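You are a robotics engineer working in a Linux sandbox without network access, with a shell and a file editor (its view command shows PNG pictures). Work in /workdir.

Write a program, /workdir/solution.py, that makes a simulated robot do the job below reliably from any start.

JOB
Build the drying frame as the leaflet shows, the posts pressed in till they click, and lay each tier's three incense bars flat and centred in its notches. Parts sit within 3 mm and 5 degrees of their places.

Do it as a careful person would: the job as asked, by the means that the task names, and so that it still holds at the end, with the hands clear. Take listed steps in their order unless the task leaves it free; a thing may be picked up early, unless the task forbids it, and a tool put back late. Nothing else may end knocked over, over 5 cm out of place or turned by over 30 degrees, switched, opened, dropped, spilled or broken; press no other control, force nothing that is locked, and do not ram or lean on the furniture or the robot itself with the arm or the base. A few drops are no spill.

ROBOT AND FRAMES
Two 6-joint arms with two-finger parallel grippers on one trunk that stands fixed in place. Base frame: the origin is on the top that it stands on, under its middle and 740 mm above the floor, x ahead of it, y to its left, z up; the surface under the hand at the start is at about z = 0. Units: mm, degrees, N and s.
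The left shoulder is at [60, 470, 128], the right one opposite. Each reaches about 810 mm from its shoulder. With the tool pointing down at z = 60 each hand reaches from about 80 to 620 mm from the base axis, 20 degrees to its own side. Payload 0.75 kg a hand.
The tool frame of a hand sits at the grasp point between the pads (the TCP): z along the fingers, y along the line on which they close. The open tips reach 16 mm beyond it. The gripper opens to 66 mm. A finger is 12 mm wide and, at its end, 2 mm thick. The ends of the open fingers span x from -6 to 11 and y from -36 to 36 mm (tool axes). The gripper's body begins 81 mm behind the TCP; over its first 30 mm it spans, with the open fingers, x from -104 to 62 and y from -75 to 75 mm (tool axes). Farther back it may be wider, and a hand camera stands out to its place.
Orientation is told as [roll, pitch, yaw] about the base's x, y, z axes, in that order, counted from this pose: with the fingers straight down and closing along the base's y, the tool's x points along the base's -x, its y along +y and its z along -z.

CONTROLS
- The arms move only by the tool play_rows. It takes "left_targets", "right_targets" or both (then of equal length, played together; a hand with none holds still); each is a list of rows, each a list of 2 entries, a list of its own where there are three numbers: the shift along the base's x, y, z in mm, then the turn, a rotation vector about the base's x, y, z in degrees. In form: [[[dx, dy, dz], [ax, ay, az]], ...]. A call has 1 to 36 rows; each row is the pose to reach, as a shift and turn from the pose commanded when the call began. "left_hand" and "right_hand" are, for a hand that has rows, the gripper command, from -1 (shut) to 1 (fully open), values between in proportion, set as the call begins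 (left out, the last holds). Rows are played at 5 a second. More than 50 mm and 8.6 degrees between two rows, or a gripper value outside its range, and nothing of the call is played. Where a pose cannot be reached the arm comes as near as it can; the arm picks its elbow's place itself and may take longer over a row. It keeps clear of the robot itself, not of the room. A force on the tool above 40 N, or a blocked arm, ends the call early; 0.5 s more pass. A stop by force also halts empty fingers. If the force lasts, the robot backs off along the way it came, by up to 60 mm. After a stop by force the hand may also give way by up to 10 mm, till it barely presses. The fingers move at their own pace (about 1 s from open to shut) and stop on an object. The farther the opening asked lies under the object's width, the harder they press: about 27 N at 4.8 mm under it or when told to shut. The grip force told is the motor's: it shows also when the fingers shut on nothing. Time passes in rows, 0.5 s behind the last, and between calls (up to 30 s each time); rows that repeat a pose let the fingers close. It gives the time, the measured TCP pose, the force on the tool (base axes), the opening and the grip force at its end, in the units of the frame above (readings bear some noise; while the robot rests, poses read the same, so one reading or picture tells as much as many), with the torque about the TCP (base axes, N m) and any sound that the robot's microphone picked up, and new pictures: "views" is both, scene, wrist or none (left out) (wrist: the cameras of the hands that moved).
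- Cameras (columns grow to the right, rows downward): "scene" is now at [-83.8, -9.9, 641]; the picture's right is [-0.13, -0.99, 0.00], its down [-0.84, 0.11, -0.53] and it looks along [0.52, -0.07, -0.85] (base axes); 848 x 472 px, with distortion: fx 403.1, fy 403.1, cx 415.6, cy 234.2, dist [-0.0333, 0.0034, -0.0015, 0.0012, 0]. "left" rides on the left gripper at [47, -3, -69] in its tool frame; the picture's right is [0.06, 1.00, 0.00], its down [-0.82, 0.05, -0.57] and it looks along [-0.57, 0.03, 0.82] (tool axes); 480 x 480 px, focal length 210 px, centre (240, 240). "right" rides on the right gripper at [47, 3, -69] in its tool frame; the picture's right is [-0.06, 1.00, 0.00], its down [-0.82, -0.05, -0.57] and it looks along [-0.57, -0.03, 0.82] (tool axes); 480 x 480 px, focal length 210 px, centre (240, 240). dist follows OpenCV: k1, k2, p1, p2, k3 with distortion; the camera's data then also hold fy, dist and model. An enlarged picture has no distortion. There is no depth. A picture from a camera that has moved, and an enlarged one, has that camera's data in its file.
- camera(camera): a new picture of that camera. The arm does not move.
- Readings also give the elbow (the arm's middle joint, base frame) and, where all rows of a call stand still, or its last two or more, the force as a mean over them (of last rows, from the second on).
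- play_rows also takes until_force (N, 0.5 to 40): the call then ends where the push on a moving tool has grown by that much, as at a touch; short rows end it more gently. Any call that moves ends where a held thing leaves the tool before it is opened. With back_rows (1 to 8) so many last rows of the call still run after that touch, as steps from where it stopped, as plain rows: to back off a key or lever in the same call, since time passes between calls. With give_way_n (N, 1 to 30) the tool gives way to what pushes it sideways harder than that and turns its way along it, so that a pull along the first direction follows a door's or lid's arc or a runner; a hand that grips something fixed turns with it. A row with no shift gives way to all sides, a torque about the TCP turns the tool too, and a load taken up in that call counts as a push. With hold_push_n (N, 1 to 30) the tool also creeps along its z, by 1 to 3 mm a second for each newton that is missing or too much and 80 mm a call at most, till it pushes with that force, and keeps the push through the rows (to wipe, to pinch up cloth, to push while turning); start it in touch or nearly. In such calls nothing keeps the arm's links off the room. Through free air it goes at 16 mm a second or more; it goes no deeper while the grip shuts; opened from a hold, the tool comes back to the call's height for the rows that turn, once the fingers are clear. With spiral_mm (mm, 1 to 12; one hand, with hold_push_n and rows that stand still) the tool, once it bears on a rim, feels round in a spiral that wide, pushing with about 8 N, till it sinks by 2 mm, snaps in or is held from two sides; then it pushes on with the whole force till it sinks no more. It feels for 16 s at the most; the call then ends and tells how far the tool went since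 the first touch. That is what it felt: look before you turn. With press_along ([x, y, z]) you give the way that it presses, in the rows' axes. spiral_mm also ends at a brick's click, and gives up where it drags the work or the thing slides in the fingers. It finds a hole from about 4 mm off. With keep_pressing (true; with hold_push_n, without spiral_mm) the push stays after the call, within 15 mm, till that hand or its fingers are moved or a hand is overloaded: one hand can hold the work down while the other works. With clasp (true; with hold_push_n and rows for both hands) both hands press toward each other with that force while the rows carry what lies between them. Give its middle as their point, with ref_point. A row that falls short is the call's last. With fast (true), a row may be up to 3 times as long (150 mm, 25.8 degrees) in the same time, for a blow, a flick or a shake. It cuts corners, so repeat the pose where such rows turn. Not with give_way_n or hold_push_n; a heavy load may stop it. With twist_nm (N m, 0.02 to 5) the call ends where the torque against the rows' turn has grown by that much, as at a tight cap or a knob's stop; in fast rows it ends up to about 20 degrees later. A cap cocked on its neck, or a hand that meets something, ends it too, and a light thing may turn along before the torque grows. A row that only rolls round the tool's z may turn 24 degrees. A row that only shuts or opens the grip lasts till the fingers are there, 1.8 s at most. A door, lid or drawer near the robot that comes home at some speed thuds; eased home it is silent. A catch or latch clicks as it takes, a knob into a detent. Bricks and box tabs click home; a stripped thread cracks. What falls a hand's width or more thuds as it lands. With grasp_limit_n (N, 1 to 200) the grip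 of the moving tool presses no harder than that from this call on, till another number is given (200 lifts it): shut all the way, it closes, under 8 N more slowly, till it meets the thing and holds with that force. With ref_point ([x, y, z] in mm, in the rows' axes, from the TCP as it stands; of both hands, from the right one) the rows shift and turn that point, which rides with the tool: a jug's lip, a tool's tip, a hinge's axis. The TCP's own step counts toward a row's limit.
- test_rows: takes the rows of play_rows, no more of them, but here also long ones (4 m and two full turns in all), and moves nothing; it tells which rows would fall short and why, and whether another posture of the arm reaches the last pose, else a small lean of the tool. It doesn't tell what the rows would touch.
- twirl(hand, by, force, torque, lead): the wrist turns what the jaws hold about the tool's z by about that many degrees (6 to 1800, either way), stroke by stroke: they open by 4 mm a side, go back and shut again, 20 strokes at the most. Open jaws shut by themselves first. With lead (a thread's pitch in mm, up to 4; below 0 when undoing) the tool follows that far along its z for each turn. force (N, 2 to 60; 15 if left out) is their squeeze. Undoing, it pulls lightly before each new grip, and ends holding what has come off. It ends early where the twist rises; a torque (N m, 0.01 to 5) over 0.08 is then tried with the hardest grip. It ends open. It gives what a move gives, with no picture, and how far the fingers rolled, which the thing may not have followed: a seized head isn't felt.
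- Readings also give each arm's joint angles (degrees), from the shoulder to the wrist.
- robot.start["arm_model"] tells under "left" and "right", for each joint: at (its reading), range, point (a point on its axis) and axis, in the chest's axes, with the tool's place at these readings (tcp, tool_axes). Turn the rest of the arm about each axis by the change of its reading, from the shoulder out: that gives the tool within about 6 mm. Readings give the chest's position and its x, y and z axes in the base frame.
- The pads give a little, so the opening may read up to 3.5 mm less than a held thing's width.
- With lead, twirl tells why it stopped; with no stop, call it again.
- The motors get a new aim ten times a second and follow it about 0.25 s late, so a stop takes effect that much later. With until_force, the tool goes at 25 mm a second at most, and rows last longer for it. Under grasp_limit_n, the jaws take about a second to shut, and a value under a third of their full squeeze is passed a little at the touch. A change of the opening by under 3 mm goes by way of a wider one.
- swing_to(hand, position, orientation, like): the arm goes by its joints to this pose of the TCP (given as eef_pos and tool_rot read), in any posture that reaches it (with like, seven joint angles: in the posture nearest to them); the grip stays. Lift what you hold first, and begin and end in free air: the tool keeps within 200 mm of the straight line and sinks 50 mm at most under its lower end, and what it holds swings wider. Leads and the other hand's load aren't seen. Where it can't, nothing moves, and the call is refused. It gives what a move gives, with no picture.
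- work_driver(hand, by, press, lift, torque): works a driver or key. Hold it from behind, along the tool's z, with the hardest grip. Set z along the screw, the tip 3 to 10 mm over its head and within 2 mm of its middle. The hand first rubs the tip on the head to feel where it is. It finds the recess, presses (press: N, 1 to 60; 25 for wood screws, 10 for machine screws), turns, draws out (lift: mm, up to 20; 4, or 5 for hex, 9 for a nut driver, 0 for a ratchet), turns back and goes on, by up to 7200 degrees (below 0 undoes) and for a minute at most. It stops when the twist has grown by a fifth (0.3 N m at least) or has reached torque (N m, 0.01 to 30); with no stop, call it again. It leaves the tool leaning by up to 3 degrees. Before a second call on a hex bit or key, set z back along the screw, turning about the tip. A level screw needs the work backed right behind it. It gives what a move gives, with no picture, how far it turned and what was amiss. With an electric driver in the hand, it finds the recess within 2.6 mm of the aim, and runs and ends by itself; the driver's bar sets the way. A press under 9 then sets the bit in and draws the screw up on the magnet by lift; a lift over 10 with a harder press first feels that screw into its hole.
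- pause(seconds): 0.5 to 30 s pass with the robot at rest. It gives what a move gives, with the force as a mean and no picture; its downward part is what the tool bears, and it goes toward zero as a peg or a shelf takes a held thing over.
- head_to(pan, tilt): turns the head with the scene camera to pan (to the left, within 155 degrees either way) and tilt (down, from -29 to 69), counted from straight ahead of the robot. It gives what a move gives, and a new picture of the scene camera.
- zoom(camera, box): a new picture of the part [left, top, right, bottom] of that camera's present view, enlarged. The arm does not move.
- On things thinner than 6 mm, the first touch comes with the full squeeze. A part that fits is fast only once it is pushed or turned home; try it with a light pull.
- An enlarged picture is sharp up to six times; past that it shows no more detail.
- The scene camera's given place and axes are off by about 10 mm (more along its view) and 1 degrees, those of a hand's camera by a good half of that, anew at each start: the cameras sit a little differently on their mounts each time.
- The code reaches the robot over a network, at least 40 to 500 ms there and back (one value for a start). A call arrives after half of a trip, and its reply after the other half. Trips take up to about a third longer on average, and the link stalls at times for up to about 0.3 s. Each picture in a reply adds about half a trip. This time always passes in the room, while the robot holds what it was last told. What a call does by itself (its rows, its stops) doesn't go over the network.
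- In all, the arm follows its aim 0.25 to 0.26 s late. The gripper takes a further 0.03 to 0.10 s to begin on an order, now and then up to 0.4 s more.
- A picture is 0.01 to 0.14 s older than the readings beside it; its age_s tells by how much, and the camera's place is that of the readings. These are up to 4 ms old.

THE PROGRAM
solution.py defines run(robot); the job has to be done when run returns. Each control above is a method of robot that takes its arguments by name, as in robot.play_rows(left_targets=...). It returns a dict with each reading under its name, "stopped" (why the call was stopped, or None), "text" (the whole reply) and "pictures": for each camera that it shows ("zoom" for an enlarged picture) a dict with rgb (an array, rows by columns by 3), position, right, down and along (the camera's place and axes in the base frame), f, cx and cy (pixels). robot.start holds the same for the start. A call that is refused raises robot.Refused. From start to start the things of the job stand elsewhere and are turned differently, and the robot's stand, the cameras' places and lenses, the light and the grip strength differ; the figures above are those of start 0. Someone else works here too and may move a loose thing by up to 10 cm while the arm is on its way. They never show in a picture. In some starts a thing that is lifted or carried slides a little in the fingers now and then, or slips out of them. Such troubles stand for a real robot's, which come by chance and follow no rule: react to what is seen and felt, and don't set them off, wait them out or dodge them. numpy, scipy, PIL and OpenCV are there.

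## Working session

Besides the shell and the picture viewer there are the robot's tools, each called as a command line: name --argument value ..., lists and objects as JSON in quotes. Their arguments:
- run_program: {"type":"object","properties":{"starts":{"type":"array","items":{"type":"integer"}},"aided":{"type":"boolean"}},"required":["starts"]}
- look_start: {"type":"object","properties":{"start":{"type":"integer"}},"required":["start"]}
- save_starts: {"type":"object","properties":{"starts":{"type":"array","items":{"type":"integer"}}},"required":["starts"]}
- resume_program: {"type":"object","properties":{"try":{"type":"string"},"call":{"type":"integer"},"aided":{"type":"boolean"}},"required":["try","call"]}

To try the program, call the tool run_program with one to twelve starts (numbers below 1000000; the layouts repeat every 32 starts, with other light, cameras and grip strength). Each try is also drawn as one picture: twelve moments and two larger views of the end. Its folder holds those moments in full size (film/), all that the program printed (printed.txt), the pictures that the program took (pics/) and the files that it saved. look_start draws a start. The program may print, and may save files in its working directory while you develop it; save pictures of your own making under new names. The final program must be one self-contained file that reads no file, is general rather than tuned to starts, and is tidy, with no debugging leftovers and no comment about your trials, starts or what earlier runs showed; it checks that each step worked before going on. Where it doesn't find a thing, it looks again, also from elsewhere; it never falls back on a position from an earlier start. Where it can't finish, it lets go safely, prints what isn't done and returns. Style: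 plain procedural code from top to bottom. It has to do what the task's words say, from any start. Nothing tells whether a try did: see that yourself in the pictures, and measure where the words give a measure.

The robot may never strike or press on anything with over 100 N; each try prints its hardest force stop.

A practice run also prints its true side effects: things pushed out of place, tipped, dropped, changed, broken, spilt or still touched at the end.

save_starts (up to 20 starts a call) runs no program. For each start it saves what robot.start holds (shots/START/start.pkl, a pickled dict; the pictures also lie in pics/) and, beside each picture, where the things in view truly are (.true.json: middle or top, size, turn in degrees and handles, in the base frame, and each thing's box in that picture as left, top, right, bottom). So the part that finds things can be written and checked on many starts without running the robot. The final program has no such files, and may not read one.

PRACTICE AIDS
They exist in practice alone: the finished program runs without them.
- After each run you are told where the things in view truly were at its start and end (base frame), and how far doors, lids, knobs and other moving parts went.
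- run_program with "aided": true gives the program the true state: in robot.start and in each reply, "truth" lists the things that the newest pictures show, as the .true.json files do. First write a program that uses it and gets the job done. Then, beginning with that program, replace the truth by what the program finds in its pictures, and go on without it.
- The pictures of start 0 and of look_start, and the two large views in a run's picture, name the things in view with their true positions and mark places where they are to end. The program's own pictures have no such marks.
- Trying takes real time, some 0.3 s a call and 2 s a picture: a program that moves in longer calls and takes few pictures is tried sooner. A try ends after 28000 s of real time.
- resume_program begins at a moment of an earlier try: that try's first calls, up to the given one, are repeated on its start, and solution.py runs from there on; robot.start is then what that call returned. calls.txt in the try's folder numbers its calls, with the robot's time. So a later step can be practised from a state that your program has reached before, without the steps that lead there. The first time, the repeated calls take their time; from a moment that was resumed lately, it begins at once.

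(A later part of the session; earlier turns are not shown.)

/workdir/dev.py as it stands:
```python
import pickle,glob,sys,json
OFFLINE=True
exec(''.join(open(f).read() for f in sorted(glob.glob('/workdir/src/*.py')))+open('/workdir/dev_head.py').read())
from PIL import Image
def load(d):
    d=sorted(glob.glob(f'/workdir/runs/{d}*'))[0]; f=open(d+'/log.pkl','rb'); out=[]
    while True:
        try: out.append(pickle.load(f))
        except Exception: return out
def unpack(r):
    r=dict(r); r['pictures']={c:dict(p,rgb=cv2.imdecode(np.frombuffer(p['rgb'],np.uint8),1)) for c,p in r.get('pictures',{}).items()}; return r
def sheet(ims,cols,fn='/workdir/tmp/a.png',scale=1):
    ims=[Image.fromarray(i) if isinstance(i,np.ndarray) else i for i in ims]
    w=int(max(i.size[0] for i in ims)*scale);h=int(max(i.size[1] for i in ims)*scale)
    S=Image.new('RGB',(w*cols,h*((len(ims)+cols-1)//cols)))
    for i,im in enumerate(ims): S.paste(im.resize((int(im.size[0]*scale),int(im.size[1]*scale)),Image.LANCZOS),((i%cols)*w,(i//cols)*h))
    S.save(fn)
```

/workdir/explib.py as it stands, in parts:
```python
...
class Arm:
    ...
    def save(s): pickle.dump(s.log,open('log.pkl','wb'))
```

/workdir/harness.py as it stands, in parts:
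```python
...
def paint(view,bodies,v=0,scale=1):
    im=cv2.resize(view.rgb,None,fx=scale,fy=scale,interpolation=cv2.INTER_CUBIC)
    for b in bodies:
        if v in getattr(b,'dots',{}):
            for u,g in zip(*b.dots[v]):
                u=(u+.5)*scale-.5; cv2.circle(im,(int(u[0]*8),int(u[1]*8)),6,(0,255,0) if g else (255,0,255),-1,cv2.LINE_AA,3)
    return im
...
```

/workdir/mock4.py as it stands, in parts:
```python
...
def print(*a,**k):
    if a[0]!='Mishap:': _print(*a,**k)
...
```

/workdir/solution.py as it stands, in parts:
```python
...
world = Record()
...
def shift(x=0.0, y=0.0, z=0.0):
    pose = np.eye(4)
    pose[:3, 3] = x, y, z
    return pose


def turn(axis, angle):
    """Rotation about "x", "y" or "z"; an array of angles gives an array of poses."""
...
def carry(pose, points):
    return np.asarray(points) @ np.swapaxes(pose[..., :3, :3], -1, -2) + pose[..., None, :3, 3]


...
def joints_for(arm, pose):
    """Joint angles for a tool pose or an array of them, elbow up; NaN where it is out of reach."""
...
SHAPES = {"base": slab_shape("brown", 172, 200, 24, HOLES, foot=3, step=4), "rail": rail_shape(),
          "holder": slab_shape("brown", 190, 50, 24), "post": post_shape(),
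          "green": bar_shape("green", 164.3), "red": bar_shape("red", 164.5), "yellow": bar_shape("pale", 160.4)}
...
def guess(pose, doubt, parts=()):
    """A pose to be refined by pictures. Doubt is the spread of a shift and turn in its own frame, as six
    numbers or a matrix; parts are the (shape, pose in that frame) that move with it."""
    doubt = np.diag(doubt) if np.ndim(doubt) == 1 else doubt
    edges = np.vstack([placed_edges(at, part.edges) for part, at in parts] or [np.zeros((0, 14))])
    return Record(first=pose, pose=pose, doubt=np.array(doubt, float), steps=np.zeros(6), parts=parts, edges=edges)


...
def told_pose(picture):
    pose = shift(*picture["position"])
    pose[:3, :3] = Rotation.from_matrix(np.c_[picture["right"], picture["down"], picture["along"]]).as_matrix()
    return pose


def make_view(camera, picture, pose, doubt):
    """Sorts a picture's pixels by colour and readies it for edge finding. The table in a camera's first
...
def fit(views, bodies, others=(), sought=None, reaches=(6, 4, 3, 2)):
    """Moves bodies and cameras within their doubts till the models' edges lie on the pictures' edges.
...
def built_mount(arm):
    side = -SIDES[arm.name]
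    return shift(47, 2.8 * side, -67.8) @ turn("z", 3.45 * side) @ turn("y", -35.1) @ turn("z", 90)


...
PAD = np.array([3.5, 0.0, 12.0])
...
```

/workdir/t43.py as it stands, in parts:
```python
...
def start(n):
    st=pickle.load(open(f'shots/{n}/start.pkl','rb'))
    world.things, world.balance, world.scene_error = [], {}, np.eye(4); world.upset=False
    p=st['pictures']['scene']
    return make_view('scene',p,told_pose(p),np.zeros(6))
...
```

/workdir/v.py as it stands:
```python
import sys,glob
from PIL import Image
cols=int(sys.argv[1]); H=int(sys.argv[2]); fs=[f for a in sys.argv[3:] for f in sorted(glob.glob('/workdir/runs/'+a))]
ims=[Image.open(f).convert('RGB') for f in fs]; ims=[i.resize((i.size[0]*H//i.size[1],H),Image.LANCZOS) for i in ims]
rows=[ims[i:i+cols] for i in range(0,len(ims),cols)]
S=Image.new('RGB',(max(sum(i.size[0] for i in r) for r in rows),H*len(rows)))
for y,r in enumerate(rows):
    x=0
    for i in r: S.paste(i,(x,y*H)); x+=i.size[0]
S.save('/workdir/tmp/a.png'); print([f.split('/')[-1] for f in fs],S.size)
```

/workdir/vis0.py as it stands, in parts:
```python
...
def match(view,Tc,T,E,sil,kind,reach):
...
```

run_program --starts '[26,27,28,29,30,31]'

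```text
start 26: the program ran to its end; ended at 1357 s after 614 calls; force stops 0; side effects: none; picture: runs/036_start26/film.png
truly, at the start (base frame, mm): drying frame base middle [353.0, 12.0, 12.0], turned -87.0 degrees; notched rail middle [295.0, 433.0, 14.0], turned 28.0 degrees; notched rail middle [355.0, -175.0, 14.0], turned 31.0 degrees; fresh pine bar middle [64.0, 135.0, 6.0], turned 163.0 degrees; fresh pine bar middle [120.0, 332.0, 6.0], turned 178.0 degrees; fresh pine bar middle [206.0, 188.0, 6.0], turned -110.0 degrees; notched rail middle [346.0, 237.0, 14.0], turned -162.0 degrees; notched rail middle [46.0, -236.0, 14.0], turned -122.0 degrees; fresh rose bar middle [51.0, 254.0, 6.0], turned -170.0 degrees; fresh rose bar middle [163.0, 4.0, 6.0], turned -84.0 degrees; fresh rose bar middle [216.0, 6.0, 6.0], turned -93.0 degrees; notched rail middle [587.0, 413.0, 14.0], turned 96.0 degrees; notched rail middle [271.0, -349.0, 14.0], turned -24.0 degrees; fresh sandalwood bar middle [124.0, -201.0, 6.0], turned -88.0 degrees; fresh sandalwood bar middle [184.0, -177.0, 6.0], turned -101.0 degrees; fresh sandalwood bar middle [251.0, -196.0, 6.0], turned -88.0 degrees
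truly, at the end (base frame, mm): drying frame base middle [353.0, 11.0, 12.0], turned -87.0 degrees; notched rail middle [351.0, 71.0, 66.0], turned 3.0 degrees; notched rail middle [357.0, -48.0, 94.0], turned -177.0 degrees; fresh pine bar middle [354.0, 12.0, 45.0], turned -87.0 degrees; fresh pine bar middle [387.0, 14.0, 45.0], turned 93.0 degrees; fresh pine bar middle [320.0, 8.0, 45.0], turned 93.0 degrees; notched rail middle [350.0, 71.0, 38.0], turned 3.0 degrees; notched rail middle [357.0, -49.0, 38.0], turned -177.0 degrees; fresh rose bar middle [353.0, 12.0, 73.0], turned -87.0 degrees; fresh rose bar middle [320.0, 8.0, 73.0], turned 93.0 degrees; fresh rose bar middle [387.0, 11.0, 73.0], turned -87.0 degrees; notched rail middle [350.0, 72.0, 94.0], turned 3.0 degrees; notched rail middle [357.0, -48.0, 66.0], turned 3.0 degrees; fresh sandalwood bar middle [387.0, 14.0, 101.0], turned 93.0 degrees; fresh sandalwood bar middle [354.0, 12.0, 101.0], turned 93.0 degrees; fresh sandalwood bar middle [320.0, 10.0, 101.0], turned -87.0 degrees
The frame is built and filled.

start 27: the program ran to its end; ended at 1298 s after 570 calls; force stops 0; side effects: none; picture: runs/036_start27/film.png
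truly, at the start (base frame, mm): drying frame base middle [319.0, 42.0, 12.0], turned -101.0 degrees; notched rail middle [330.0, 253.0, 14.0], turned -172.0 degrees; notched rail middle [292.0, -127.0, 14.0], turned -13.0 degrees; fresh pine bar middle [296.0, 413.0, 6.0], turned 165.0 degrees; fresh pine bar middle [56.0, 127.0, 6.0], turned -91.0 degrees; fresh pine bar middle [127.0, 202.0, 6.0], turned -79.0 degrees; notched rail middle [309.0, 197.0, 14.0], turned 3.0 degrees; notched rail middle [8.0, -242.0, 14.0], turned -117.0 degrees; fresh rose bar middle [105.0, 1.0, 6.0], turned -92.0 degrees; fresh rose bar middle [151.0, 12.0, 6.0], turned -88.0 degrees; fresh rose bar middle [188.0, -81.0, 6.0], turned -87.0 degrees; notched rail middle [49.0, 337.0, 14.0], turned -168.0 degrees; notched rail middle [310.0, -244.0, 14.0], turned 0.0 degrees; fresh sandalwood bar middle [54.0, -122.0, 6.0], turned 11.0 degrees; fresh sandalwood bar middle [183.0, -355.0, 6.0], turned 30.0 degrees; fresh sandalwood bar middle [295.0, -193.0, 6.0], turned -179.0 degrees
truly, at the end (base frame, mm): drying frame base middle [350.0, 170.0, 12.0], turned -83.0 degrees; notched rail middle [343.0, 229.0, 38.0], turned -173.0 degrees; notched rail middle [359.0, 111.0, 94.0], turned 7.0 degrees; fresh pine bar middle [350.0, 168.0, 45.0], turned 97.0 degrees; fresh pine bar middle [384.0, 171.0, 45.0], turned -83.0 degrees; fresh pine bar middle [317.0, 163.0, 45.0], turned -84.0 degrees; notched rail middle [343.0, 229.0, 66.0], turned 7.0 degrees; notched rail middle [358.0, 111.0, 66.0], turned -172.0 degrees; fresh rose bar middle [350.0, 168.0, 73.0], turned -83.0 degrees; fresh rose bar middle [317.0, 165.0, 73.0], turned -84.0 degrees; fresh rose bar middle [383.0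, 173.0, 73.0], turned 97.0 degrees; notched rail middle [343.0, 229.0, 94.0], turned -173.0 degrees; notched rail middle [359.0, 111.0, 38.0], turned -173.0 degrees; fresh sandalwood bar middle [385.0, 173.0, 101.0], turned 97.0 degrees; fresh sandalwood bar middle [318.0, 164.0, 101.0], turned 97.0 degrees; fresh sandalwood bar middle [351.0, 168.0, 101.0], turned 97.0 degrees
Mishap: the rail is not where it was
Mishap: the frame is not where it was
The frame is built and filled.

start 28: the program ran to its end; ended at 1433 s after 576 calls; force stops 0; side effects: none; picture: runs/036_start28/film.png
truly, at the start (base frame, mm): drying frame base middle [419.0, -60.0, 12.0], turned -93.0 degrees; notched rail middle [401.0, 80.0, 14.0], turned 3.0 degrees; notched rail middle [408.0, -195.0, 14.0], turned 0.0 degrees; fresh pine bar middle [144.0, 204.0, 6.0], turned 136.0 degrees; fresh pine bar middle [140.0, 23.0, 6.0], turned -92.0 degrees; fresh pine bar middle [267.0, 154.0, 6.0], turned -81.0 degrees; notched rail middle [408.0, 178.0, 14.0], turned -177.0 degrees; notched rail middle [406.0, -276.0, 14.0], turned 174.0 degrees; fresh rose bar middle [196.0, -41.0, 6.0], turned -78.0 degrees; fresh rose bar middle [248.0, -47.0, 6.0], turned -90.0 degrees; fresh rose bar middle [287.0, -45.0, 6.0], turned -90.0 degrees; notched rail middle [279.0, 373.0, 14.0], turned -16.0 degrees; notched rail middle [357.0, -375.0, 14.0], turned 39.0 degrees; fresh sandalwood bar middle [202.0, -299.0, 6.0], turned -84.0 degrees; fresh sandalwood bar middle [69.0, -157.0, 6.0], turned 101.0 degrees; fresh sandalwood bar middle [261.0, -276.0, 6.0], turned -93.0 degrees
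truly, at the end (base frame, mm): drying frame base middle [419.0, -60.0, 12.0], turned -93.0 degrees; notched rail middle [415.0, -120.0, 94.0], turned 177.0 degrees; notched rail middle [416.0, -120.0, 66.0], turned 177.0 degrees; fresh pine bar middle [452.0, -62.0, 45.0], turned 87.0 degrees; fresh pine bar middle [419.0, -60.0, 45.0], turned 87.0 degrees; fresh pine bar middle [386.0, -59.0, 45.0], turned -93.0 degrees; notched rail middle [421.0, 0.0, 94.0], turned -3.0 degrees; notched rail middle [422.0, 1.0, 38.0], turned -3.0 degrees; fresh rose bar middle [420.0, -60.0, 73.0], turned -93.0 degrees; fresh rose bar middle [385.0, -59.0, 73.0], turned 87.0 degrees; fresh rose bar middle [454.0, -62.0, 73.0], turned -93.0 degrees; notched rail middle [422.0, 0.0, 66.0], turned 177.0 degrees; notched rail middle [415.0, -120.0, 38.0], turned -3.0 degrees; fresh sandalwood bar middle [385.0, -59.0, 101.0], turned -93.0 degrees; fresh sandalwood bar middle [417.0, -62.0, 101.0], turned 87.0 degrees; fresh sandalwood bar middle [452.0, -62.0, 101.0], turned 87.0 degrees
Mishap: the rail has slipped out
Mishap: the rail is not where it was
The frame is built and filled.

start 29: the program ran to its end; ended at 1285 s after 518 calls; force stops 0; side effects: none; picture: runs/036_start29/film.png
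truly, at the start (base frame, mm): drying frame base middle [398.0, -38.0, 12.0], turned -91.0 degrees; notched rail middle [411.0, 103.0, 14.0], turned 5.0 degrees; notched rail middle [394.0, -184.0, 14.0], turned -8.0 degrees; fresh pine bar middle [102.0, 247.0, 6.0], turned 84.0 degrees; fresh pine bar middle [251.0, 15.0, 6.0], turned -87.0 degrees; fresh pine bar middle [264.0, 196.0, 6.0], turned -88.0 degrees; notched rail middle [430.0, 173.0, 14.0], turned 10.0 degrees; notched rail middle [385.0, -375.0, 14.0], turned 31.0 degrees; fresh rose bar middle [105.0, -200.0, 6.0], turned -121.0 degrees; fresh rose bar middle [176.0, -27.0, 6.0], turned -104.0 degrees; fresh rose bar middle [287.0, -45.0, 6.0], turned -90.0 degrees; notched rail middle [588.0, 303.0, 14.0], turned -100.0 degrees; notched rail middle [408.0, -292.0, 14.0], turned -4.0 degrees; fresh sandalwood bar middle [183.0, -263.0, 6.0], turned -94.0 degrees; fresh sandalwood bar middle [405.0, -228.0, 6.0], turned 0.0 degrees; fresh sandalwood bar middle [281.0, -246.0, 6.0], turned 83.0 degrees
truly, at the end (base frame, mm): drying frame base middle [399.0, -38.0, 12.0], turned -91.0 degrees; notched rail middle [400.0, 21.0, 94.0], turned -1.0 degrees; notched rail middle [398.0, -99.0, 94.0], turned 179.0 degrees; fresh pine bar middle [399.0, -39.0, 45.0], turned -91.0 degrees; fresh pine bar middle [433.0, -38.0, 45.0], turned -91.0 degrees; fresh pine bar middle [365.0, -37.0, 45.0], turned -91.0 degrees; notched rail middle [401.0, 21.0, 38.0], turned 179.0 degrees; notched rail middle [397.0, -98.0, 66.0], turned 179.0 degrees; fresh rose bar middle [398.0, -39.0, 73.0], turned 89.0 degrees; fresh rose bar middle [365.0, -37.0, 73.0], turned -91.0 degrees; fresh rose bar middle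 [432.0, -39.0, 73.0], turned 89.0 degrees; notched rail middle [400.0, 21.0, 66.0], turned -1.0 degrees; notched rail middle [398.0, -98.0, 38.0], turned -2.0 degrees; fresh sandalwood bar middle [365.0, -38.0, 101.0], turned 89.0 degrees; fresh sandalwood bar middle [434.0, -40.0, 101.0], turned 89.0 degrees; fresh sandalwood bar middle [399.0, -39.0, 101.0], turned -92.0 degrees
The frame is built and filled.

start 30: the program ran to its end; ended at 1299 s after 543 calls; force stops 0; side effects: none; picture: runs/036_start30/film.png
truly, at the start (base frame, mm): drying frame base middle [319.0, -54.0, 12.0], turned -84.0 degrees; notched rail middle [315.0, 103.0, 14.0], turned 175.0 degrees; notched rail middle [310.0, -195.0, 14.0], turned -4.0 degrees; fresh pine bar middle [23.0, 265.0, 6.0], turned -100.0 degrees; fresh pine bar middle [94.0, 198.0, 6.0], turned -86.0 degrees; fresh pine bar middle [167.0, 136.0, 6.0], turned -101.0 degrees; notched rail middle [285.0, 165.0, 14.0], turned -2.0 degrees; notched rail middle [324.0, -292.0, 14.0], turned 4.0 degrees; fresh rose bar middle [95.0, -61.0, 6.0], turned -95.0 degrees; fresh rose bar middle [140.0, -68.0, 6.0], turned -93.0 degrees; fresh rose bar middle [189.0, -80.0, 6.0], turned -92.0 degrees; notched rail middle [312.0, 208.0, 14.0], turned 3.0 degrees; notched rail middle [345.0, -411.0, 14.0], turned 175.0 degrees; fresh sandalwood bar middle [-3.0, -286.0, 6.0], turned 97.0 degrees; fresh sandalwood bar middle [124.0, -272.0, 6.0], turned -104.0 degrees; fresh sandalwood bar middle [196.0, -320.0, 6.0], turned 95.0 degrees
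truly, at the end (base frame, mm): drying frame base middle [319.0, -55.0, 12.0], turned -84.0 degrees; notched rail middle [313.0, 4.0, 38.0], turned 6.0 degrees; notched rail middle [312.0, 5.0, 66.0], turned -174.0 degrees; fresh pine bar middle [319.0, -54.0, 45.0], turned 96.0 degrees; fresh pine bar middle [353.0, -51.0, 45.0], turned 97.0 degrees; fresh pine bar middle [286.0, -59.0, 45.0], turned -83.0 degrees; notched rail middle [326.0, -114.0, 94.0], turned -174.0 degrees; notched rail middle [325.0, -114.0, 38.0], turned 6.0 degrees; fresh rose bar middle [284.0, -58.0, 73.0], turned 96.0 degrees; fresh rose bar middle [318.0, -55.0, 73.0], turned -84.0 degrees; fresh rose bar middle [353.0, -50.0, 73.0], turned -84.0 degrees; notched rail middle [313.0, 4.0, 94.0], turned -174.0 degrees; notched rail middle [325.0, -115.0, 66.0], turned -174.0 degrees; fresh sandalwood bar middle [354.0, -50.0, 101.0], turned -84.0 degrees; fresh sandalwood bar middle [286.0, -59.0, 101.0], turned -84.0 degrees; fresh sandalwood bar middle [320.0, -56.0, 101.0], turned 97.0 degrees
The frame is built and filled.

start 31: the program ran to its end; ended at 1256 s after 556 calls; force stops 0; side effects: none; picture: runs/036_start31/film.png
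truly, at the start (base frame, mm): drying frame base middle [360.0, 3.0, 12.0], turned -85.0 degrees; notched rail middle [214.0, 357.0, 14.0], turned 5.0 degrees; notched rail middle [341.0, -139.0, 14.0], turned 4.0 degrees; fresh pine bar middle [52.0, 204.0, 6.0], turned 136.0 degrees; fresh pine bar middle [183.0, 229.0, 6.0], turned -85.0 degrees; fresh pine bar middle [240.0, 225.0, 6.0], turned -86.0 degrees; notched rail middle [342.0, 182.0, 14.0], turned -6.0 degrees; notched rail middle [367.0, -323.0, 14.0], turned 176.0 degrees; fresh rose bar middle [122.0, 42.0, 6.0], turned -94.0 degrees; fresh rose bar middle [197.0, -50.0, 6.0], turned -96.0 degrees; fresh rose bar middle [237.0, 5.0, 6.0], turned -90.0 degrees; notched rail middle [358.0, 271.0, 14.0], turned -20.0 degrees; notched rail middle [395.0, -238.0, 14.0], turned -164.0 degrees; fresh sandalwood bar middle [46.0, -197.0, 6.0], turned -168.0 degrees; fresh sandalwood bar middle [180.0, -312.0, 6.0], turned -92.0 degrees; fresh sandalwood bar middle [237.0, -195.0, 6.0], turned -90.0 degrees
truly, at the end (base frame, mm): drying frame base middle [360.0, 3.0, 12.0], turned -85.0 degrees; notched rail middle [356.0, 62.0, 38.0], turned 5.0 degrees; notched rail middle [366.0, -57.0, 94.0], turned -175.0 degrees; fresh pine bar middle [361.0, 2.0, 45.0], turned -85.0 degrees; fresh pine bar middle [327.0, -1.0, 45.0], turned 95.0 degrees; fresh pine bar middle [395.0, 5.0, 45.0], turned -85.0 degrees; notched rail middle [355.0, 62.0, 66.0], turned -175.0 degrees; notched rail middle [366.0, -57.0, 66.0], turned -175.0 degrees; fresh rose bar middle [327.0, 0.0, 73.0], turned 95.0 degrees; fresh rose bar middle [361.0, 2.0, 73.0], turned 95.0 degrees; fresh rose bar middle [395.0, 5.0, 73.0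], turned 95.0 degrees; notched rail middle [356.0, 62.0, 94.0], turned 5.0 degrees; notched rail middle [366.0, -56.0, 38.0], turned 5.0 degrees; fresh sandalwood bar middle [327.0, -1.0, 101.0], turned 95.0 degrees; fresh sandalwood bar middle [394.0, 4.0, 101.0], turned 95.0 degrees; fresh sandalwood bar middle [361.0, 3.0, 101.0], turned -85.0 degrees
Mishap: the rail has slipped out
The frame is built and filled.
```

View /workdir/runs/036_start27/film.png

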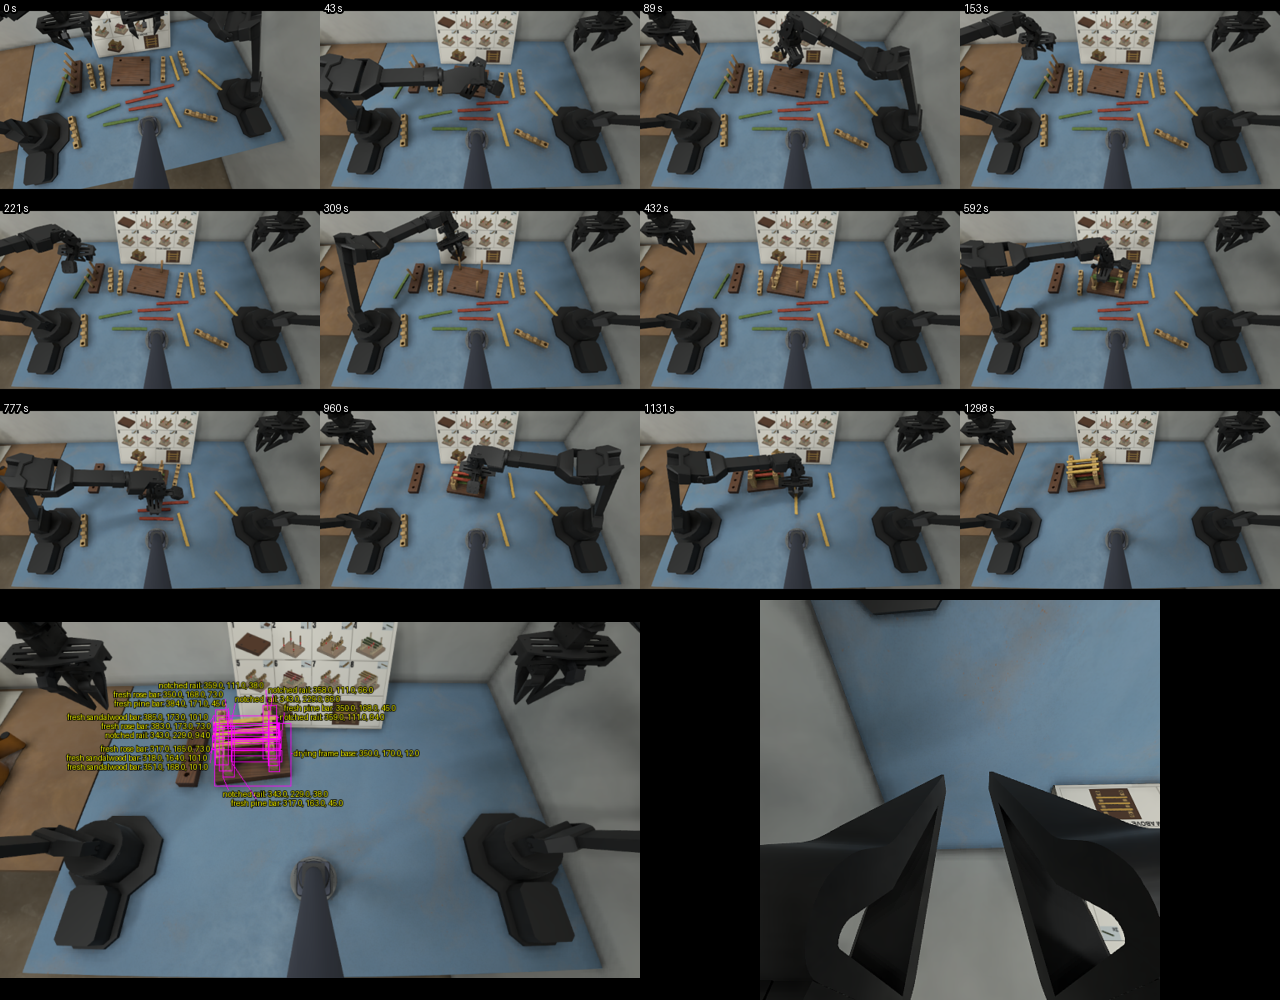

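```bash
cd /workdir; ls runs/036_start27/pics | grep png | tr '\n' ' ' | sed 's/.png//g'
```

```text
000_left 000_right 000_scene 004_scene 005_zoom 006_zoom 007_zoom 008_zoom 012_left 016_left 020_left 024_left 028_left 032_left 036_left 043_right 047_right 051_right 055_right 059_right 063_right 067_right 070_zoom 071_zoom 072_zoom 073_zoom 074_zoom 080_left 092_left 093_zoom 097_left 098_zoom 107_zoom 112_left 122_left 123_zoom 126_left 127_zoom 137_zoom 142_left 152_left 153_zoom 158_left 159_zoom 168_zoom 172_left 179_left 180_zoom 183_left 184_zoom 194_zoom 197_left 205_left 206_zoom 208_left 209_zoom 217_zoom 220_right 222_zoom 223_zoom 227_right 229_zoom 233_right 243_right 244_zoom 250_right 251_zoom 260_zoom 263_left 271_left 272_zoom 275_left 276_zoom 284_zoom 287_left 296_left 297_zoom 300_left 301_zoom 311_zoom 316_right 325_right 326_zoom 335_zoom 338_right 348_right 349_zoom 354_right 355_zoom 362_zoom 365_left 373_left 374_zoom 376_left 377_zoom 384_zoom 388_left 398_left 399_zoom 402_left 403_zoom 411_zoom 414_left 423_left 424_zoom 426_left 427_zoom 436_zoom 439_left 447_left 448_zoom 451_left 452_zoom 460_zoom 463_right 470_right 471_zoom 475_right 476_zoom 484_zoom 487_left 495_left 496_zoom 499_left 500_zoom 510_zoom 513_right 522_right 523_zoom 529_zoom 530_zoom 537_zoom 540_left 542_left 551_left 552_zoom 554_left 555_zoom 562_zoom 565_left 574_left 575_zoom 579_left 580_zoom 587_zoom 590_right 603_zoom 606_left 615_left 616_zoom 619_left 620_zoom 627_zoom 
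```

```bash
cd /workdir; python3 v.py 4 300 '036_start27/pics/4[678]?_zoom.png' '036_start27/pics/500_*.png' '036_start27/pics/51?_*.png' '036_start27/pics/52?_*.png' '036_start27/pics/53?_*.png' '036_start27/pics/540_*.png'; awk '$2>760 && $2<1000' runs/036_start27/calls.txt | awk '{printf "%s:%s:%s ", $1,$2,substr($4,1,1)}'
```

```text
['460_zoom.png', '471_zoom.png', '476_zoom.png', '484_zoom.png', '500_zoom.png', '510_zoom.png', '513_right.png', '522_right.png', '523_zoom.png', '529_zoom.png', '530_zoom.png', '537_zoom.png', '540_left.png'] (2140, 1200)
335:761.9:p 336:766.1:p 337:766.1:z 338:770.9:p 339:776.6:p 340:777.4:p 341:779.9:p 342:781.5:p 343:783.7:p 344:786.2:p 345:787.4:p 346:790.0:p 347:792.3:p 348:795.5:p 349:798.1:p 350:798.9:p 351:799.1:z 352:802.4:p 353:803.9:p 354:804.7:p 355:804.8:z 356:808.3:p 357:810.2:p 358:811.2:p 359:812.2:p 360:814.5:p 361:819.9:p 362:820.0:z 363:822.1:p 364:828.8:p 365:829.6:p 366:832.1:p 367:833.9:p 368:836.1:p 369:838.5:p 370:839.6:p 371:842.2:p 372:849.8:p 373:852.4:p 374:853.1:p 375:853.2:z 376:856.1:p 377:856.9:p 378:857.0:z 379:859.9:p 380:862.5:p 381:864.3:p 382:865.3:p 383:866.3:p 384:868.7:p 385:873.5:p 386:873.6:z 387:875.6:p 388:881.0:p 389:881.8:p 390:884.3:p 391:885.9:p 392:888.1:p 393:890.6:p 394:891.8:p 395:894.4:p 396:899.5:p 397:900.3:p 398:900.4:z 399:903.6:p 400:905.2:p 401:906.0:p 402:906.1:z 403:910.0:p 404:912.0:p 405:912.9:p 406:913.9:p 407:916.3:p 408:921.7:p 409:921.7:z 410:924.0:p 411:931.4:p 412:932.2:p 413:934.6:p 414:937.2:p 415:938.4:p 416:939.5:p 417:942.1:p 418:945.8:p 419:946.6:p 420:946.7:z 421:949.9:p 422:951.5:p 423:953.1:p 424:953.9:p 425:954.0:z 426:957.8:p 427:960.1:p 428:961.1:p 429:962.1:p 430:964.7:p 431:972.1:p 432:972.1:z 433:974.9:p 434:982.5:p 435:983.3:p 436:985.7:p 437:988.1:p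 438:989.2:p 439:990.4:p 440:993.0:p 441:995.4:p 
```

View /workdir/tmp/a.png

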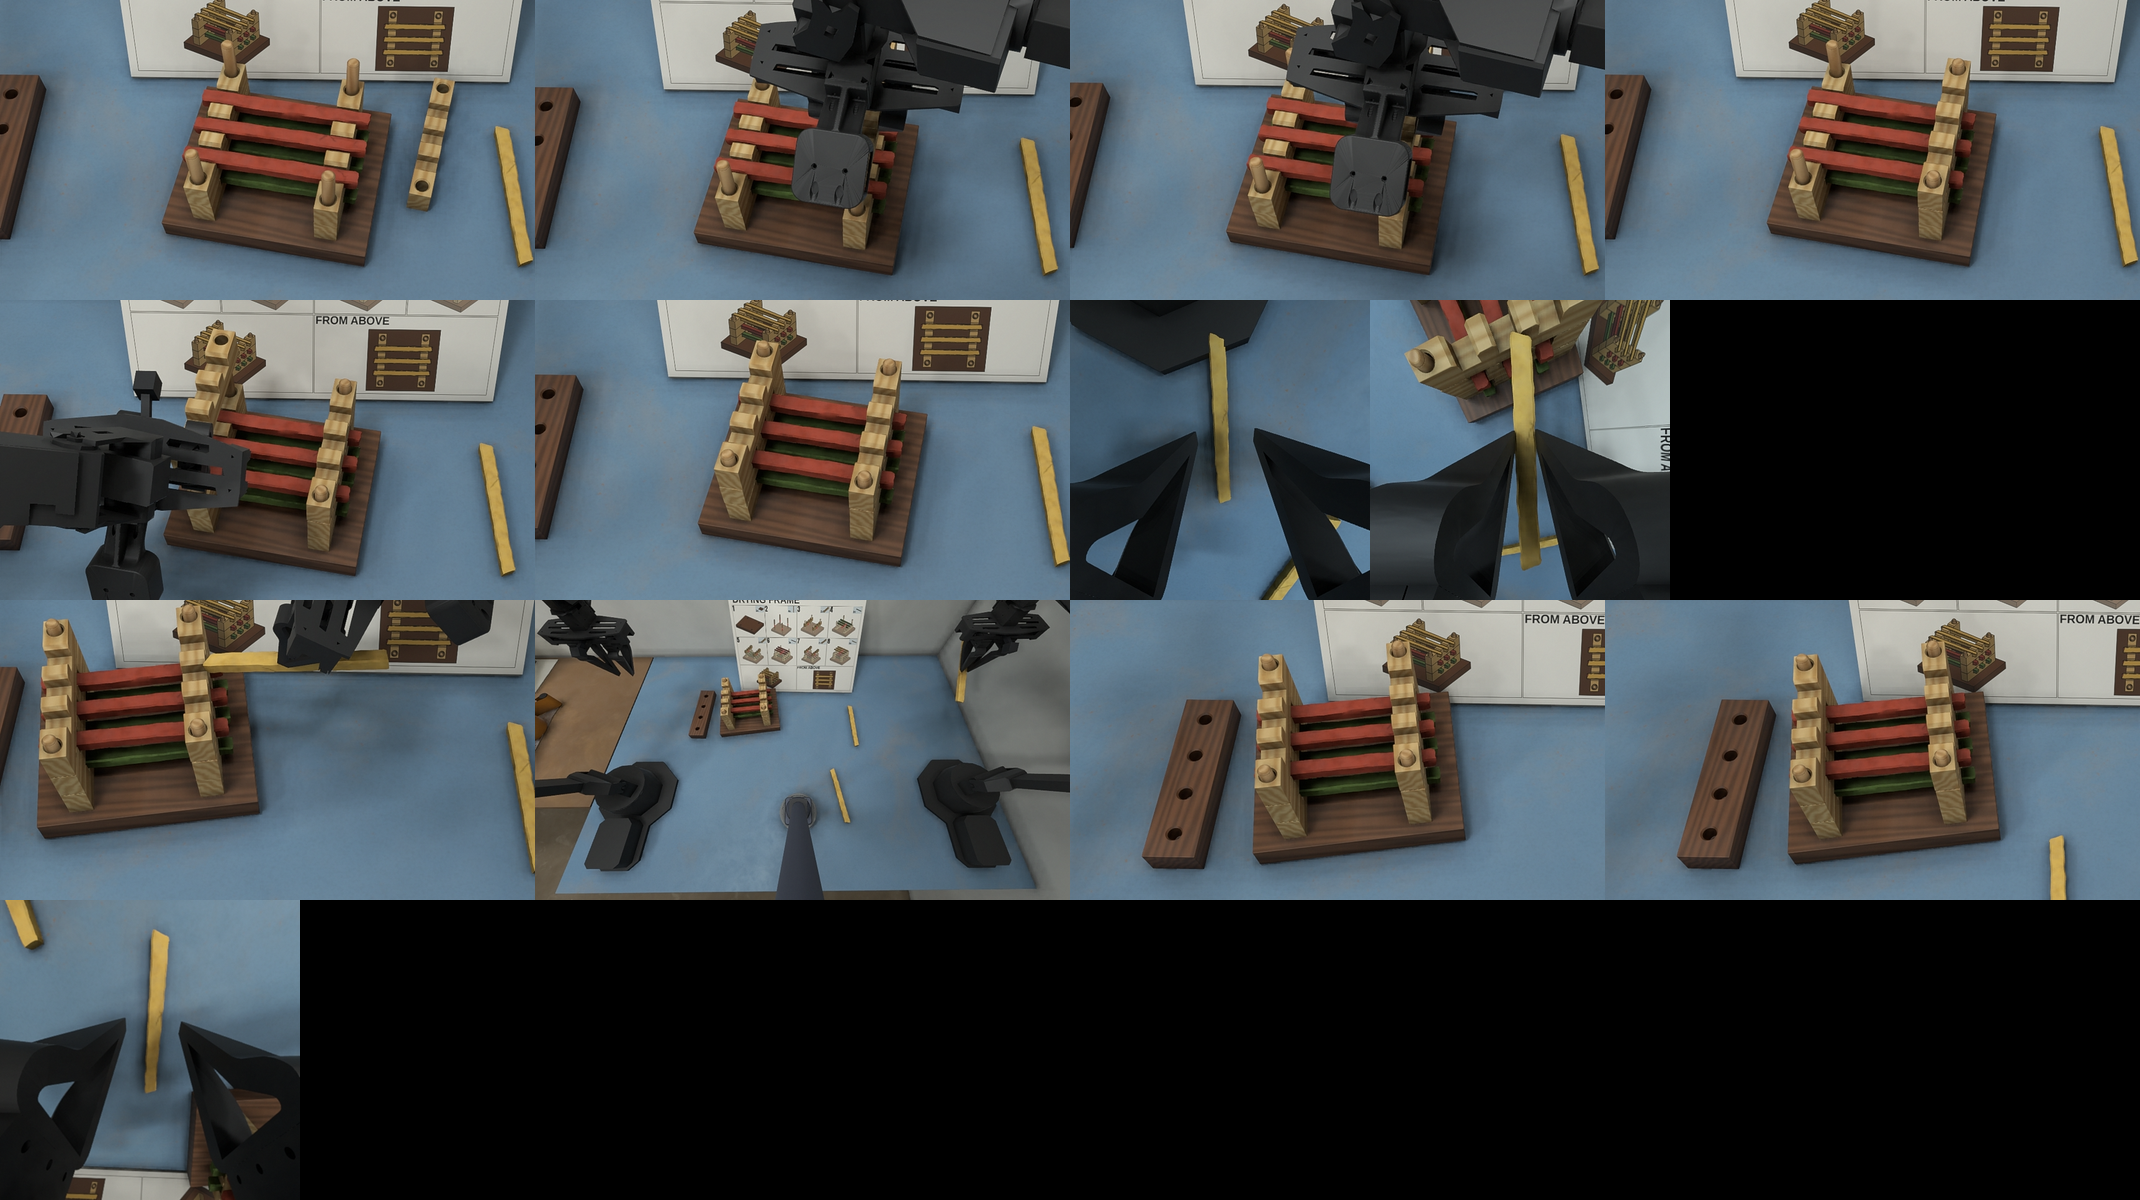

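```bash
cd /workdir; python3 v.py 3 560 '036_start27/pics/513_*.png' '036_start27/pics/522_*.png' '036_start27/pics/523_*.png'; python3 - <<'E'
import glob,json
z=[f.split('/')[-1] for f in sorted(glob.glob('/workdir/runs/036_start27/pics/*_zoom.png'))]
L=[l.split() for l in open('/workdir/runs/036_start27/calls.txt')]
c=[l for l in L if l[3]=='zoom']; m=dict(zip(z,c)); a=int(m['510_zoom.png'][0]); b=int(m['530_zoom.png'][0])
print(m['510_zoom.png'],m['523_zoom.png']); print([(l[0],l[1],l[3][0]) for l in L[a-1:b]])
for n in ('513','522'): print(json.load(open(f'/workdir/runs/036_start27/pics/{n}_right.json')))
E
```

```text
['513_right.png', '522_right.png', '523_zoom.png'] (2119, 560)
['457', '1031.7', 's', 'zoom'] ['470', '1063.4', 's', 'zoom']
[('457', '1031.7', 'z'), ('458', '1035.9', 'p'), ('459', '1039.4', 'p'), ('460', '1040.2', 'p'), ('461', '1042.7', 'p'), ('462', '1044.9', 'p'), ('463', '1047.5', 'p'), ('464', '1048.7', 'p'), ('465', '1051.2', 'p'), ('466', '1053.9', 'p'), ('467', '1060.3', 'p'), ('468', '1062.5', 'p'), ('469', '1063.3', 'p'), ('470', '1063.4', 'z'), ('471', '1064.6', 'p'), ('472', '1066.2', 'p'), ('473', '1068.4', 'p'), ('474', '1073.8', 'p'), ('475', '1073.8', 'z'), ('476', '1087.2', 'z')]
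{'position': [173.6, -350.1, 144.7], 'right': [-0.3873, 0.9215, 0.0266], 'down': [0.9037, 0.3737, 0.2091], 'along': [0.1828, 0.1051, -0.9775], 'f': 209.6, 'cx': 240.0, 'cy': 240.0, 'age_s': 0.027}
{'position': [365.1, 32.9, 223.0], 'right': [0.9535, -0.2896, -0.0827], 'down': [-0.2683, -0.9417, 0.2029], 'along': [-0.1367, -0.1713, -0.9757], 'f': 209.6, 'cx': 240.0, 'cy': 240.0, 'age_s': 0.025}
```

View /workdir/tmp/a.png

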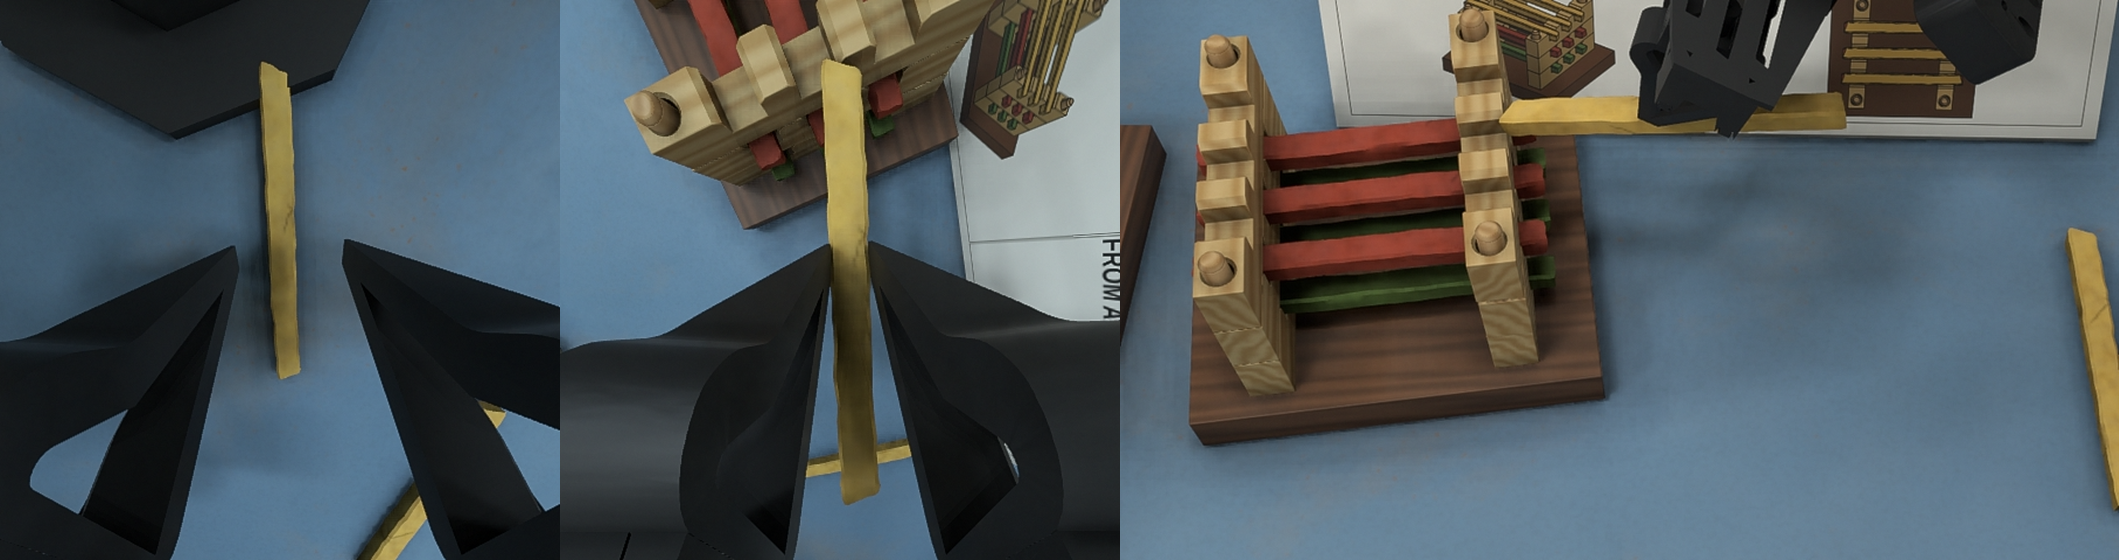

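```bash
cd /workdir; cat > t76.py <<'E'
exec(open('dev.py').read())
def pic(f):
    p=json.load(open(f+'.json')); p['rgb']=cv2.imread(f+'.png')[...,::-1].copy(); return p
d='runs/036_start27/pics/'; world.balance={}
p=pic(d+'000_right'); make_view('right',p,told_pose(p),np.zeros(6))
p=pic(d+'522_right'); v=make_view('right',p,told_pose(p),np.zeros(6))
arm=Record(name='right'); T=told_pose(p)@inv(built_mount(arm)); print('tool',T)
res=[]
for pitch in range(-40,41,8):
    pad=carry(T,[PAD])[0]; h=np.degrees(np.arctan2(T[1,0],T[0,0]))
    P=shift(*pad)@turn('z',h)@turn('y',pitch); b=guess(P,[15,2,3,1,4,1.5],[(SHAPES['yellow'],np.eye(4))]); fit([v],[b])
    print(pitch,b.match,b.pose[:3,3],np.degrees(np.arcsin(b.pose[2,0])),carry(b.pose,[[80,0,0],[-80,0,0]]).round().tolist())
E
python3 t76.py; cat > tmp/probe.py <<'E'
from PIL import Image
def run(robot):
    open('/workdir/tmp/none','a').close()
    print(robot.start["text"])
    Image.fromarray(robot.camera(camera="right")["pictures"]["right"]["rgb"]).save("probe_r.png")
    Image.fromarray(robot.zoom(camera="scene",box=[300,100,800,400])["pictures"]["zoom"]["rgb"]).save("probe_s.png")
E
cp tmp/probe.py solution.py
```

```text
tool [[  0.24   0.97   0.04 353.97]
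 [  0.88  -0.24   0.4   19.19]
 [  0.4   -0.06  -0.91 142.37]
 [  0.     0.     0.     1.  ]]
-40 [0.43] [359.04  26.49 132.33] 38.87889004274239 [[373.0, 87.0, 183.0], [346.0, -34.0, 82.0]]
-32 [0.43] [358.97  26.51 132.17] 31.42050576986993 [[374.0, 93.0, 174.0], [344.0, -40.0, 90.0]]
-24 [0.48] [358.91  27.55 129.7 ] 20.389134393645804 [[381.0, 99.0, 158.0], [336.0, -44.0, 102.0]]
-16 [0.54] [358.78  27.13 129.54] 13.568055190320562 [[381.0, 102.0, 148.0], [337.0, -47.0, 111.0]]
-8 [0.68] [352.32   0.32 132.31] -1.459172370120622 [[372.0, 78.0, 130.0], [332.0, -77.0, 134.0]]
0 [0.7] [358.95  26.12 131.94] -3.8742307814826438 [[379.0, 103.0, 127.0], [339.0, -51.0, 137.0]]
8 [0.83] [355.04  11.02 132.66] -7.351483880116757 [[374.0, 88.0, 122.0], [336.0, -66.0, 143.0]]
16 [0.74] [357.69  21.87 131.42] -8.736838994568814 [[376.0, 99.0, 119.0], [339.0, -55.0, 144.0]]
24 [0.53] [359.66  30.31 132.59] -22.875494953821192 [[378.0, 102.0, 101.0], [341.0, -41.0, 164.0]]
32 [0.56] [361.03  35.79 129.98] -29.81631931859408 [[378.0, 103.0, 90.0], [344.0, -31.0, 170.0]]
40 [0.53] [361.96  38.63 122.55] -40.271080914554915 [[378.0, 98.0, 71.0], [346.0, -20.0, 174.0]]
```

resume_program --try "036_start27" --call 466

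```text
start 27: the program ran to its end; ended at 1054 s after 2 calls; force stops 0; side effects: dryer sandalwood2 is still touched; picture: runs/037_start27/film.png
truly, at the start (base frame, mm): drying frame base middle [319.0, 42.0, 12.0], turned -101.0 degrees; notched rail middle [330.0, 253.0, 14.0], turned -172.0 degrees; notched rail middle [292.0, -127.0, 14.0], turned -13.0 degrees; fresh pine bar middle [296.0, 413.0, 6.0], turned 165.0 degrees; fresh pine bar middle [56.0, 127.0, 6.0], turned -91.0 degrees; fresh pine bar middle [127.0, 202.0, 6.0], turned -79.0 degrees; notched rail middle [309.0, 197.0, 14.0], turned 3.0 degrees; notched rail middle [8.0, -242.0, 14.0], turned -117.0 degrees; fresh rose bar middle [105.0, 1.0, 6.0], turned -92.0 degrees; fresh rose bar middle [151.0, 12.0, 6.0], turned -88.0 degrees; fresh rose bar middle [188.0, -81.0, 6.0], turned -87.0 degrees; notched rail middle [49.0, 337.0, 14.0], turned -168.0 degrees; notched rail middle [310.0, -244.0, 14.0], turned 0.0 degrees; fresh sandalwood bar middle [54.0, -122.0, 6.0], turned 11.0 degrees; fresh sandalwood bar middle [183.0, -355.0, 6.0], turned 30.0 degrees; fresh sandalwood bar middle [295.0, -193.0, 6.0], turned -179.0 degrees
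truly, at the end (base frame, mm): drying frame base middle [318.0, 44.0, 12.0], turned -101.0 degrees; notched rail middle [329.0, 102.0, 38.0], turned 169.0 degrees; notched rail middle [306.0, -15.0, 94.0], turned -11.0 degrees; fresh pine bar middle [318.0, 43.0, 45.0], turned 79.0 degrees; fresh pine bar middle [351.0, 36.0, 45.0], turned -101.0 degrees; fresh pine bar middle [285.0, 49.0, 45.0], turned -101.0 degrees; notched rail middle [329.0, 102.0, 66.0], turned -11.0 degrees; notched rail middle [306.0, -15.0, 66.0], turned 169.0 degrees; fresh rose bar middle [318.0, 42.0, 73.0], turned -101.0 degrees; fresh rose bar middle [284.0, 50.0, 73.0], turned -101.0 degrees; fresh rose bar middle [350.0, 37.0, 73.0], turned 79.0 degrees; notched rail middle [329.0, 102.0, 94.0], turned 169.0 degrees; notched rail middle [307.0, -15.0, 38.0], turned 169.0 degrees; fresh sandalwood bar middle [54.0, -122.0, 6.0], turned 11.0 degrees; fresh sandalwood bar middle [204.0, -344.0, 80.0], turned 28.0 degrees; fresh sandalwood bar middle [295.0, -193.0, 6.0], turned -179.0 degrees
time_s: 1053.9
left_eef_pos: [283.5, 401.7, 273.0]
left_tool_rot: [-0.5, 2.1, 0.6]
left_force: [-0.8, -0.1, 0.6]
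left_wrist_torque: [0.01, -0.01, 0.03]
left_width: 30.3
left_finger_force: 0.1
left_joint angles: [16.1, -21.9, 0.0, 103.4, 1.1, 100.4, 16.8]
left_elbow: [4.9, 485.0, 429.3]
right_eef_pos: [209.1, -333.5, 97.0]
right_tool_rot: [2.8, 22.5, 26.2]
right_force: [0.0, -0.5, -0.5]
right_wrist_torque: [0.01, -0.03, -0.05]
right_width: 14.1
right_finger_force: 9.7
right_joint angles: [36.1, -8.2, 0.0, 128.7, 6.6, 81.3, 8.1]
right_elbow: [72.9, -462.4, 435.1]
right joints allow a turn about the tool's z of: [160.0, -180.0]
chest position: [-0.0, -0.1, 127.9]
chest axes: [[1.0, 0.0, 0.0], [0.0, 1.0, 0.0], [0.0, 0.0, 1.0]]
head pan, tilt: [0.1, 64.1]
```

```bash
cd /workdir; cp old/solution_035.py solution.py; ls runs/037_start27; python3 v.py 2 480 '037_start27/probe_*.png'; cat > t77.py <<'E'
exec(open('dev.py').read())
def pic(f):
    p=json.load(open(f+'.json')); p['rgb']=cv2.imread(f+'.png')[...,::-1].copy(); return p
d='runs/036_start27/pics/'; world.balance={}
p=pic(d+'000_right'); make_view('right',p,told_pose(p),np.zeros(6))
arm=Record(name='right',shoulder=np.array([60.,-470,128])); ims=[]
for f in (sorted(glob.glob('runs/037_start27/pics/*_right.png'))[-1][:-4], d+'522_right'):
    p=pic(f); v=make_view('right',p,told_pose(p),np.zeros(6)); T=told_pose(p)@inv(built_mount(arm)); out=[]
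    for pitch in range(-40,41,4):
      for al in (-15,0,15):
        pad=carry(T,[PAD])[0]; h=np.degrees(np.arctan2(T[1,0],T[0,0]))
        P=shift(*pad)@turn('z',h)@turn('y',pitch)@shift(al); b=guess(P,[8,3,3,1,4,2.5],[(SHAPES['yellow'],np.eye(4))]); fit([v],[b]); out.append((b.match[0],b))
    out.sort(key=lambda x:-x[0])
    for m,b in out[:4]: print(f[-9:],m.round(2),b.pose[:3,3],np.degrees(np.arcsin(b.pose[2,0])).round(1),carry(b.pose,[[80,0,0],[-80,0,0]]).round().tolist())
    print(joints_for(arm,T)); ims.append(paint(v,[out[0][1]]))
sheet(ims+[Image.open('runs/037_start27/probe_s.png').resize((480,288))],3)
E
python3 t77.py
```

```text
calls.txt
film
film.png
pics
printed.txt
probe_r.png
probe_s.png
solution.py
['probe_r.png', 'probe_s.png'] (1336, 480)
521_right 0.92 [ 202.11 -333.83   85.7 ] -21.3 [[133.0, -363.0, 57.0], [271.0, -305.0, 115.0]]
521_right 0.89 [ 201.82 -333.86   84.54] -23.2 [[134.0, -362.0, 53.0], [270.0, -305.0, 116.0]]
521_right 0.88 [ 201.06 -334.12   84.24] -24.3 [[134.0, -362.0, 51.0], [268.0, -306.0, 117.0]]
521_right 0.87 [ 200.2  -334.47   84.17] -25.2 [[133.0, -362.0, 50.0], [267.0, -307.0, 118.0]]
[ 35.79  -8.33 128.82   6.47  81.35   7.99]
522_right 0.84 [354.81  10.06 132.4 ] -7.2 [[374.0, 87.0, 122.0], [336.0, -67.0, 142.0]]
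522_right 0.83 [355.03  10.72 133.12] -8.5 [[374.0, 88.0, 121.0], [336.0, -66.0, 145.0]]
522_right 0.81 [354.8    9.89 132.9 ] -6.3 [[374.0, 87.0, 124.0], [336.0, -67.0, 142.0]]
522_right 0.81 [354.63   9.08 133.23] -5.5 [[374.0, 86.0, 126.0], [335.0, -68.0, 141.0]]
[ 55.09  29.78  66.66  12.63  63.01 155.8 ]
```

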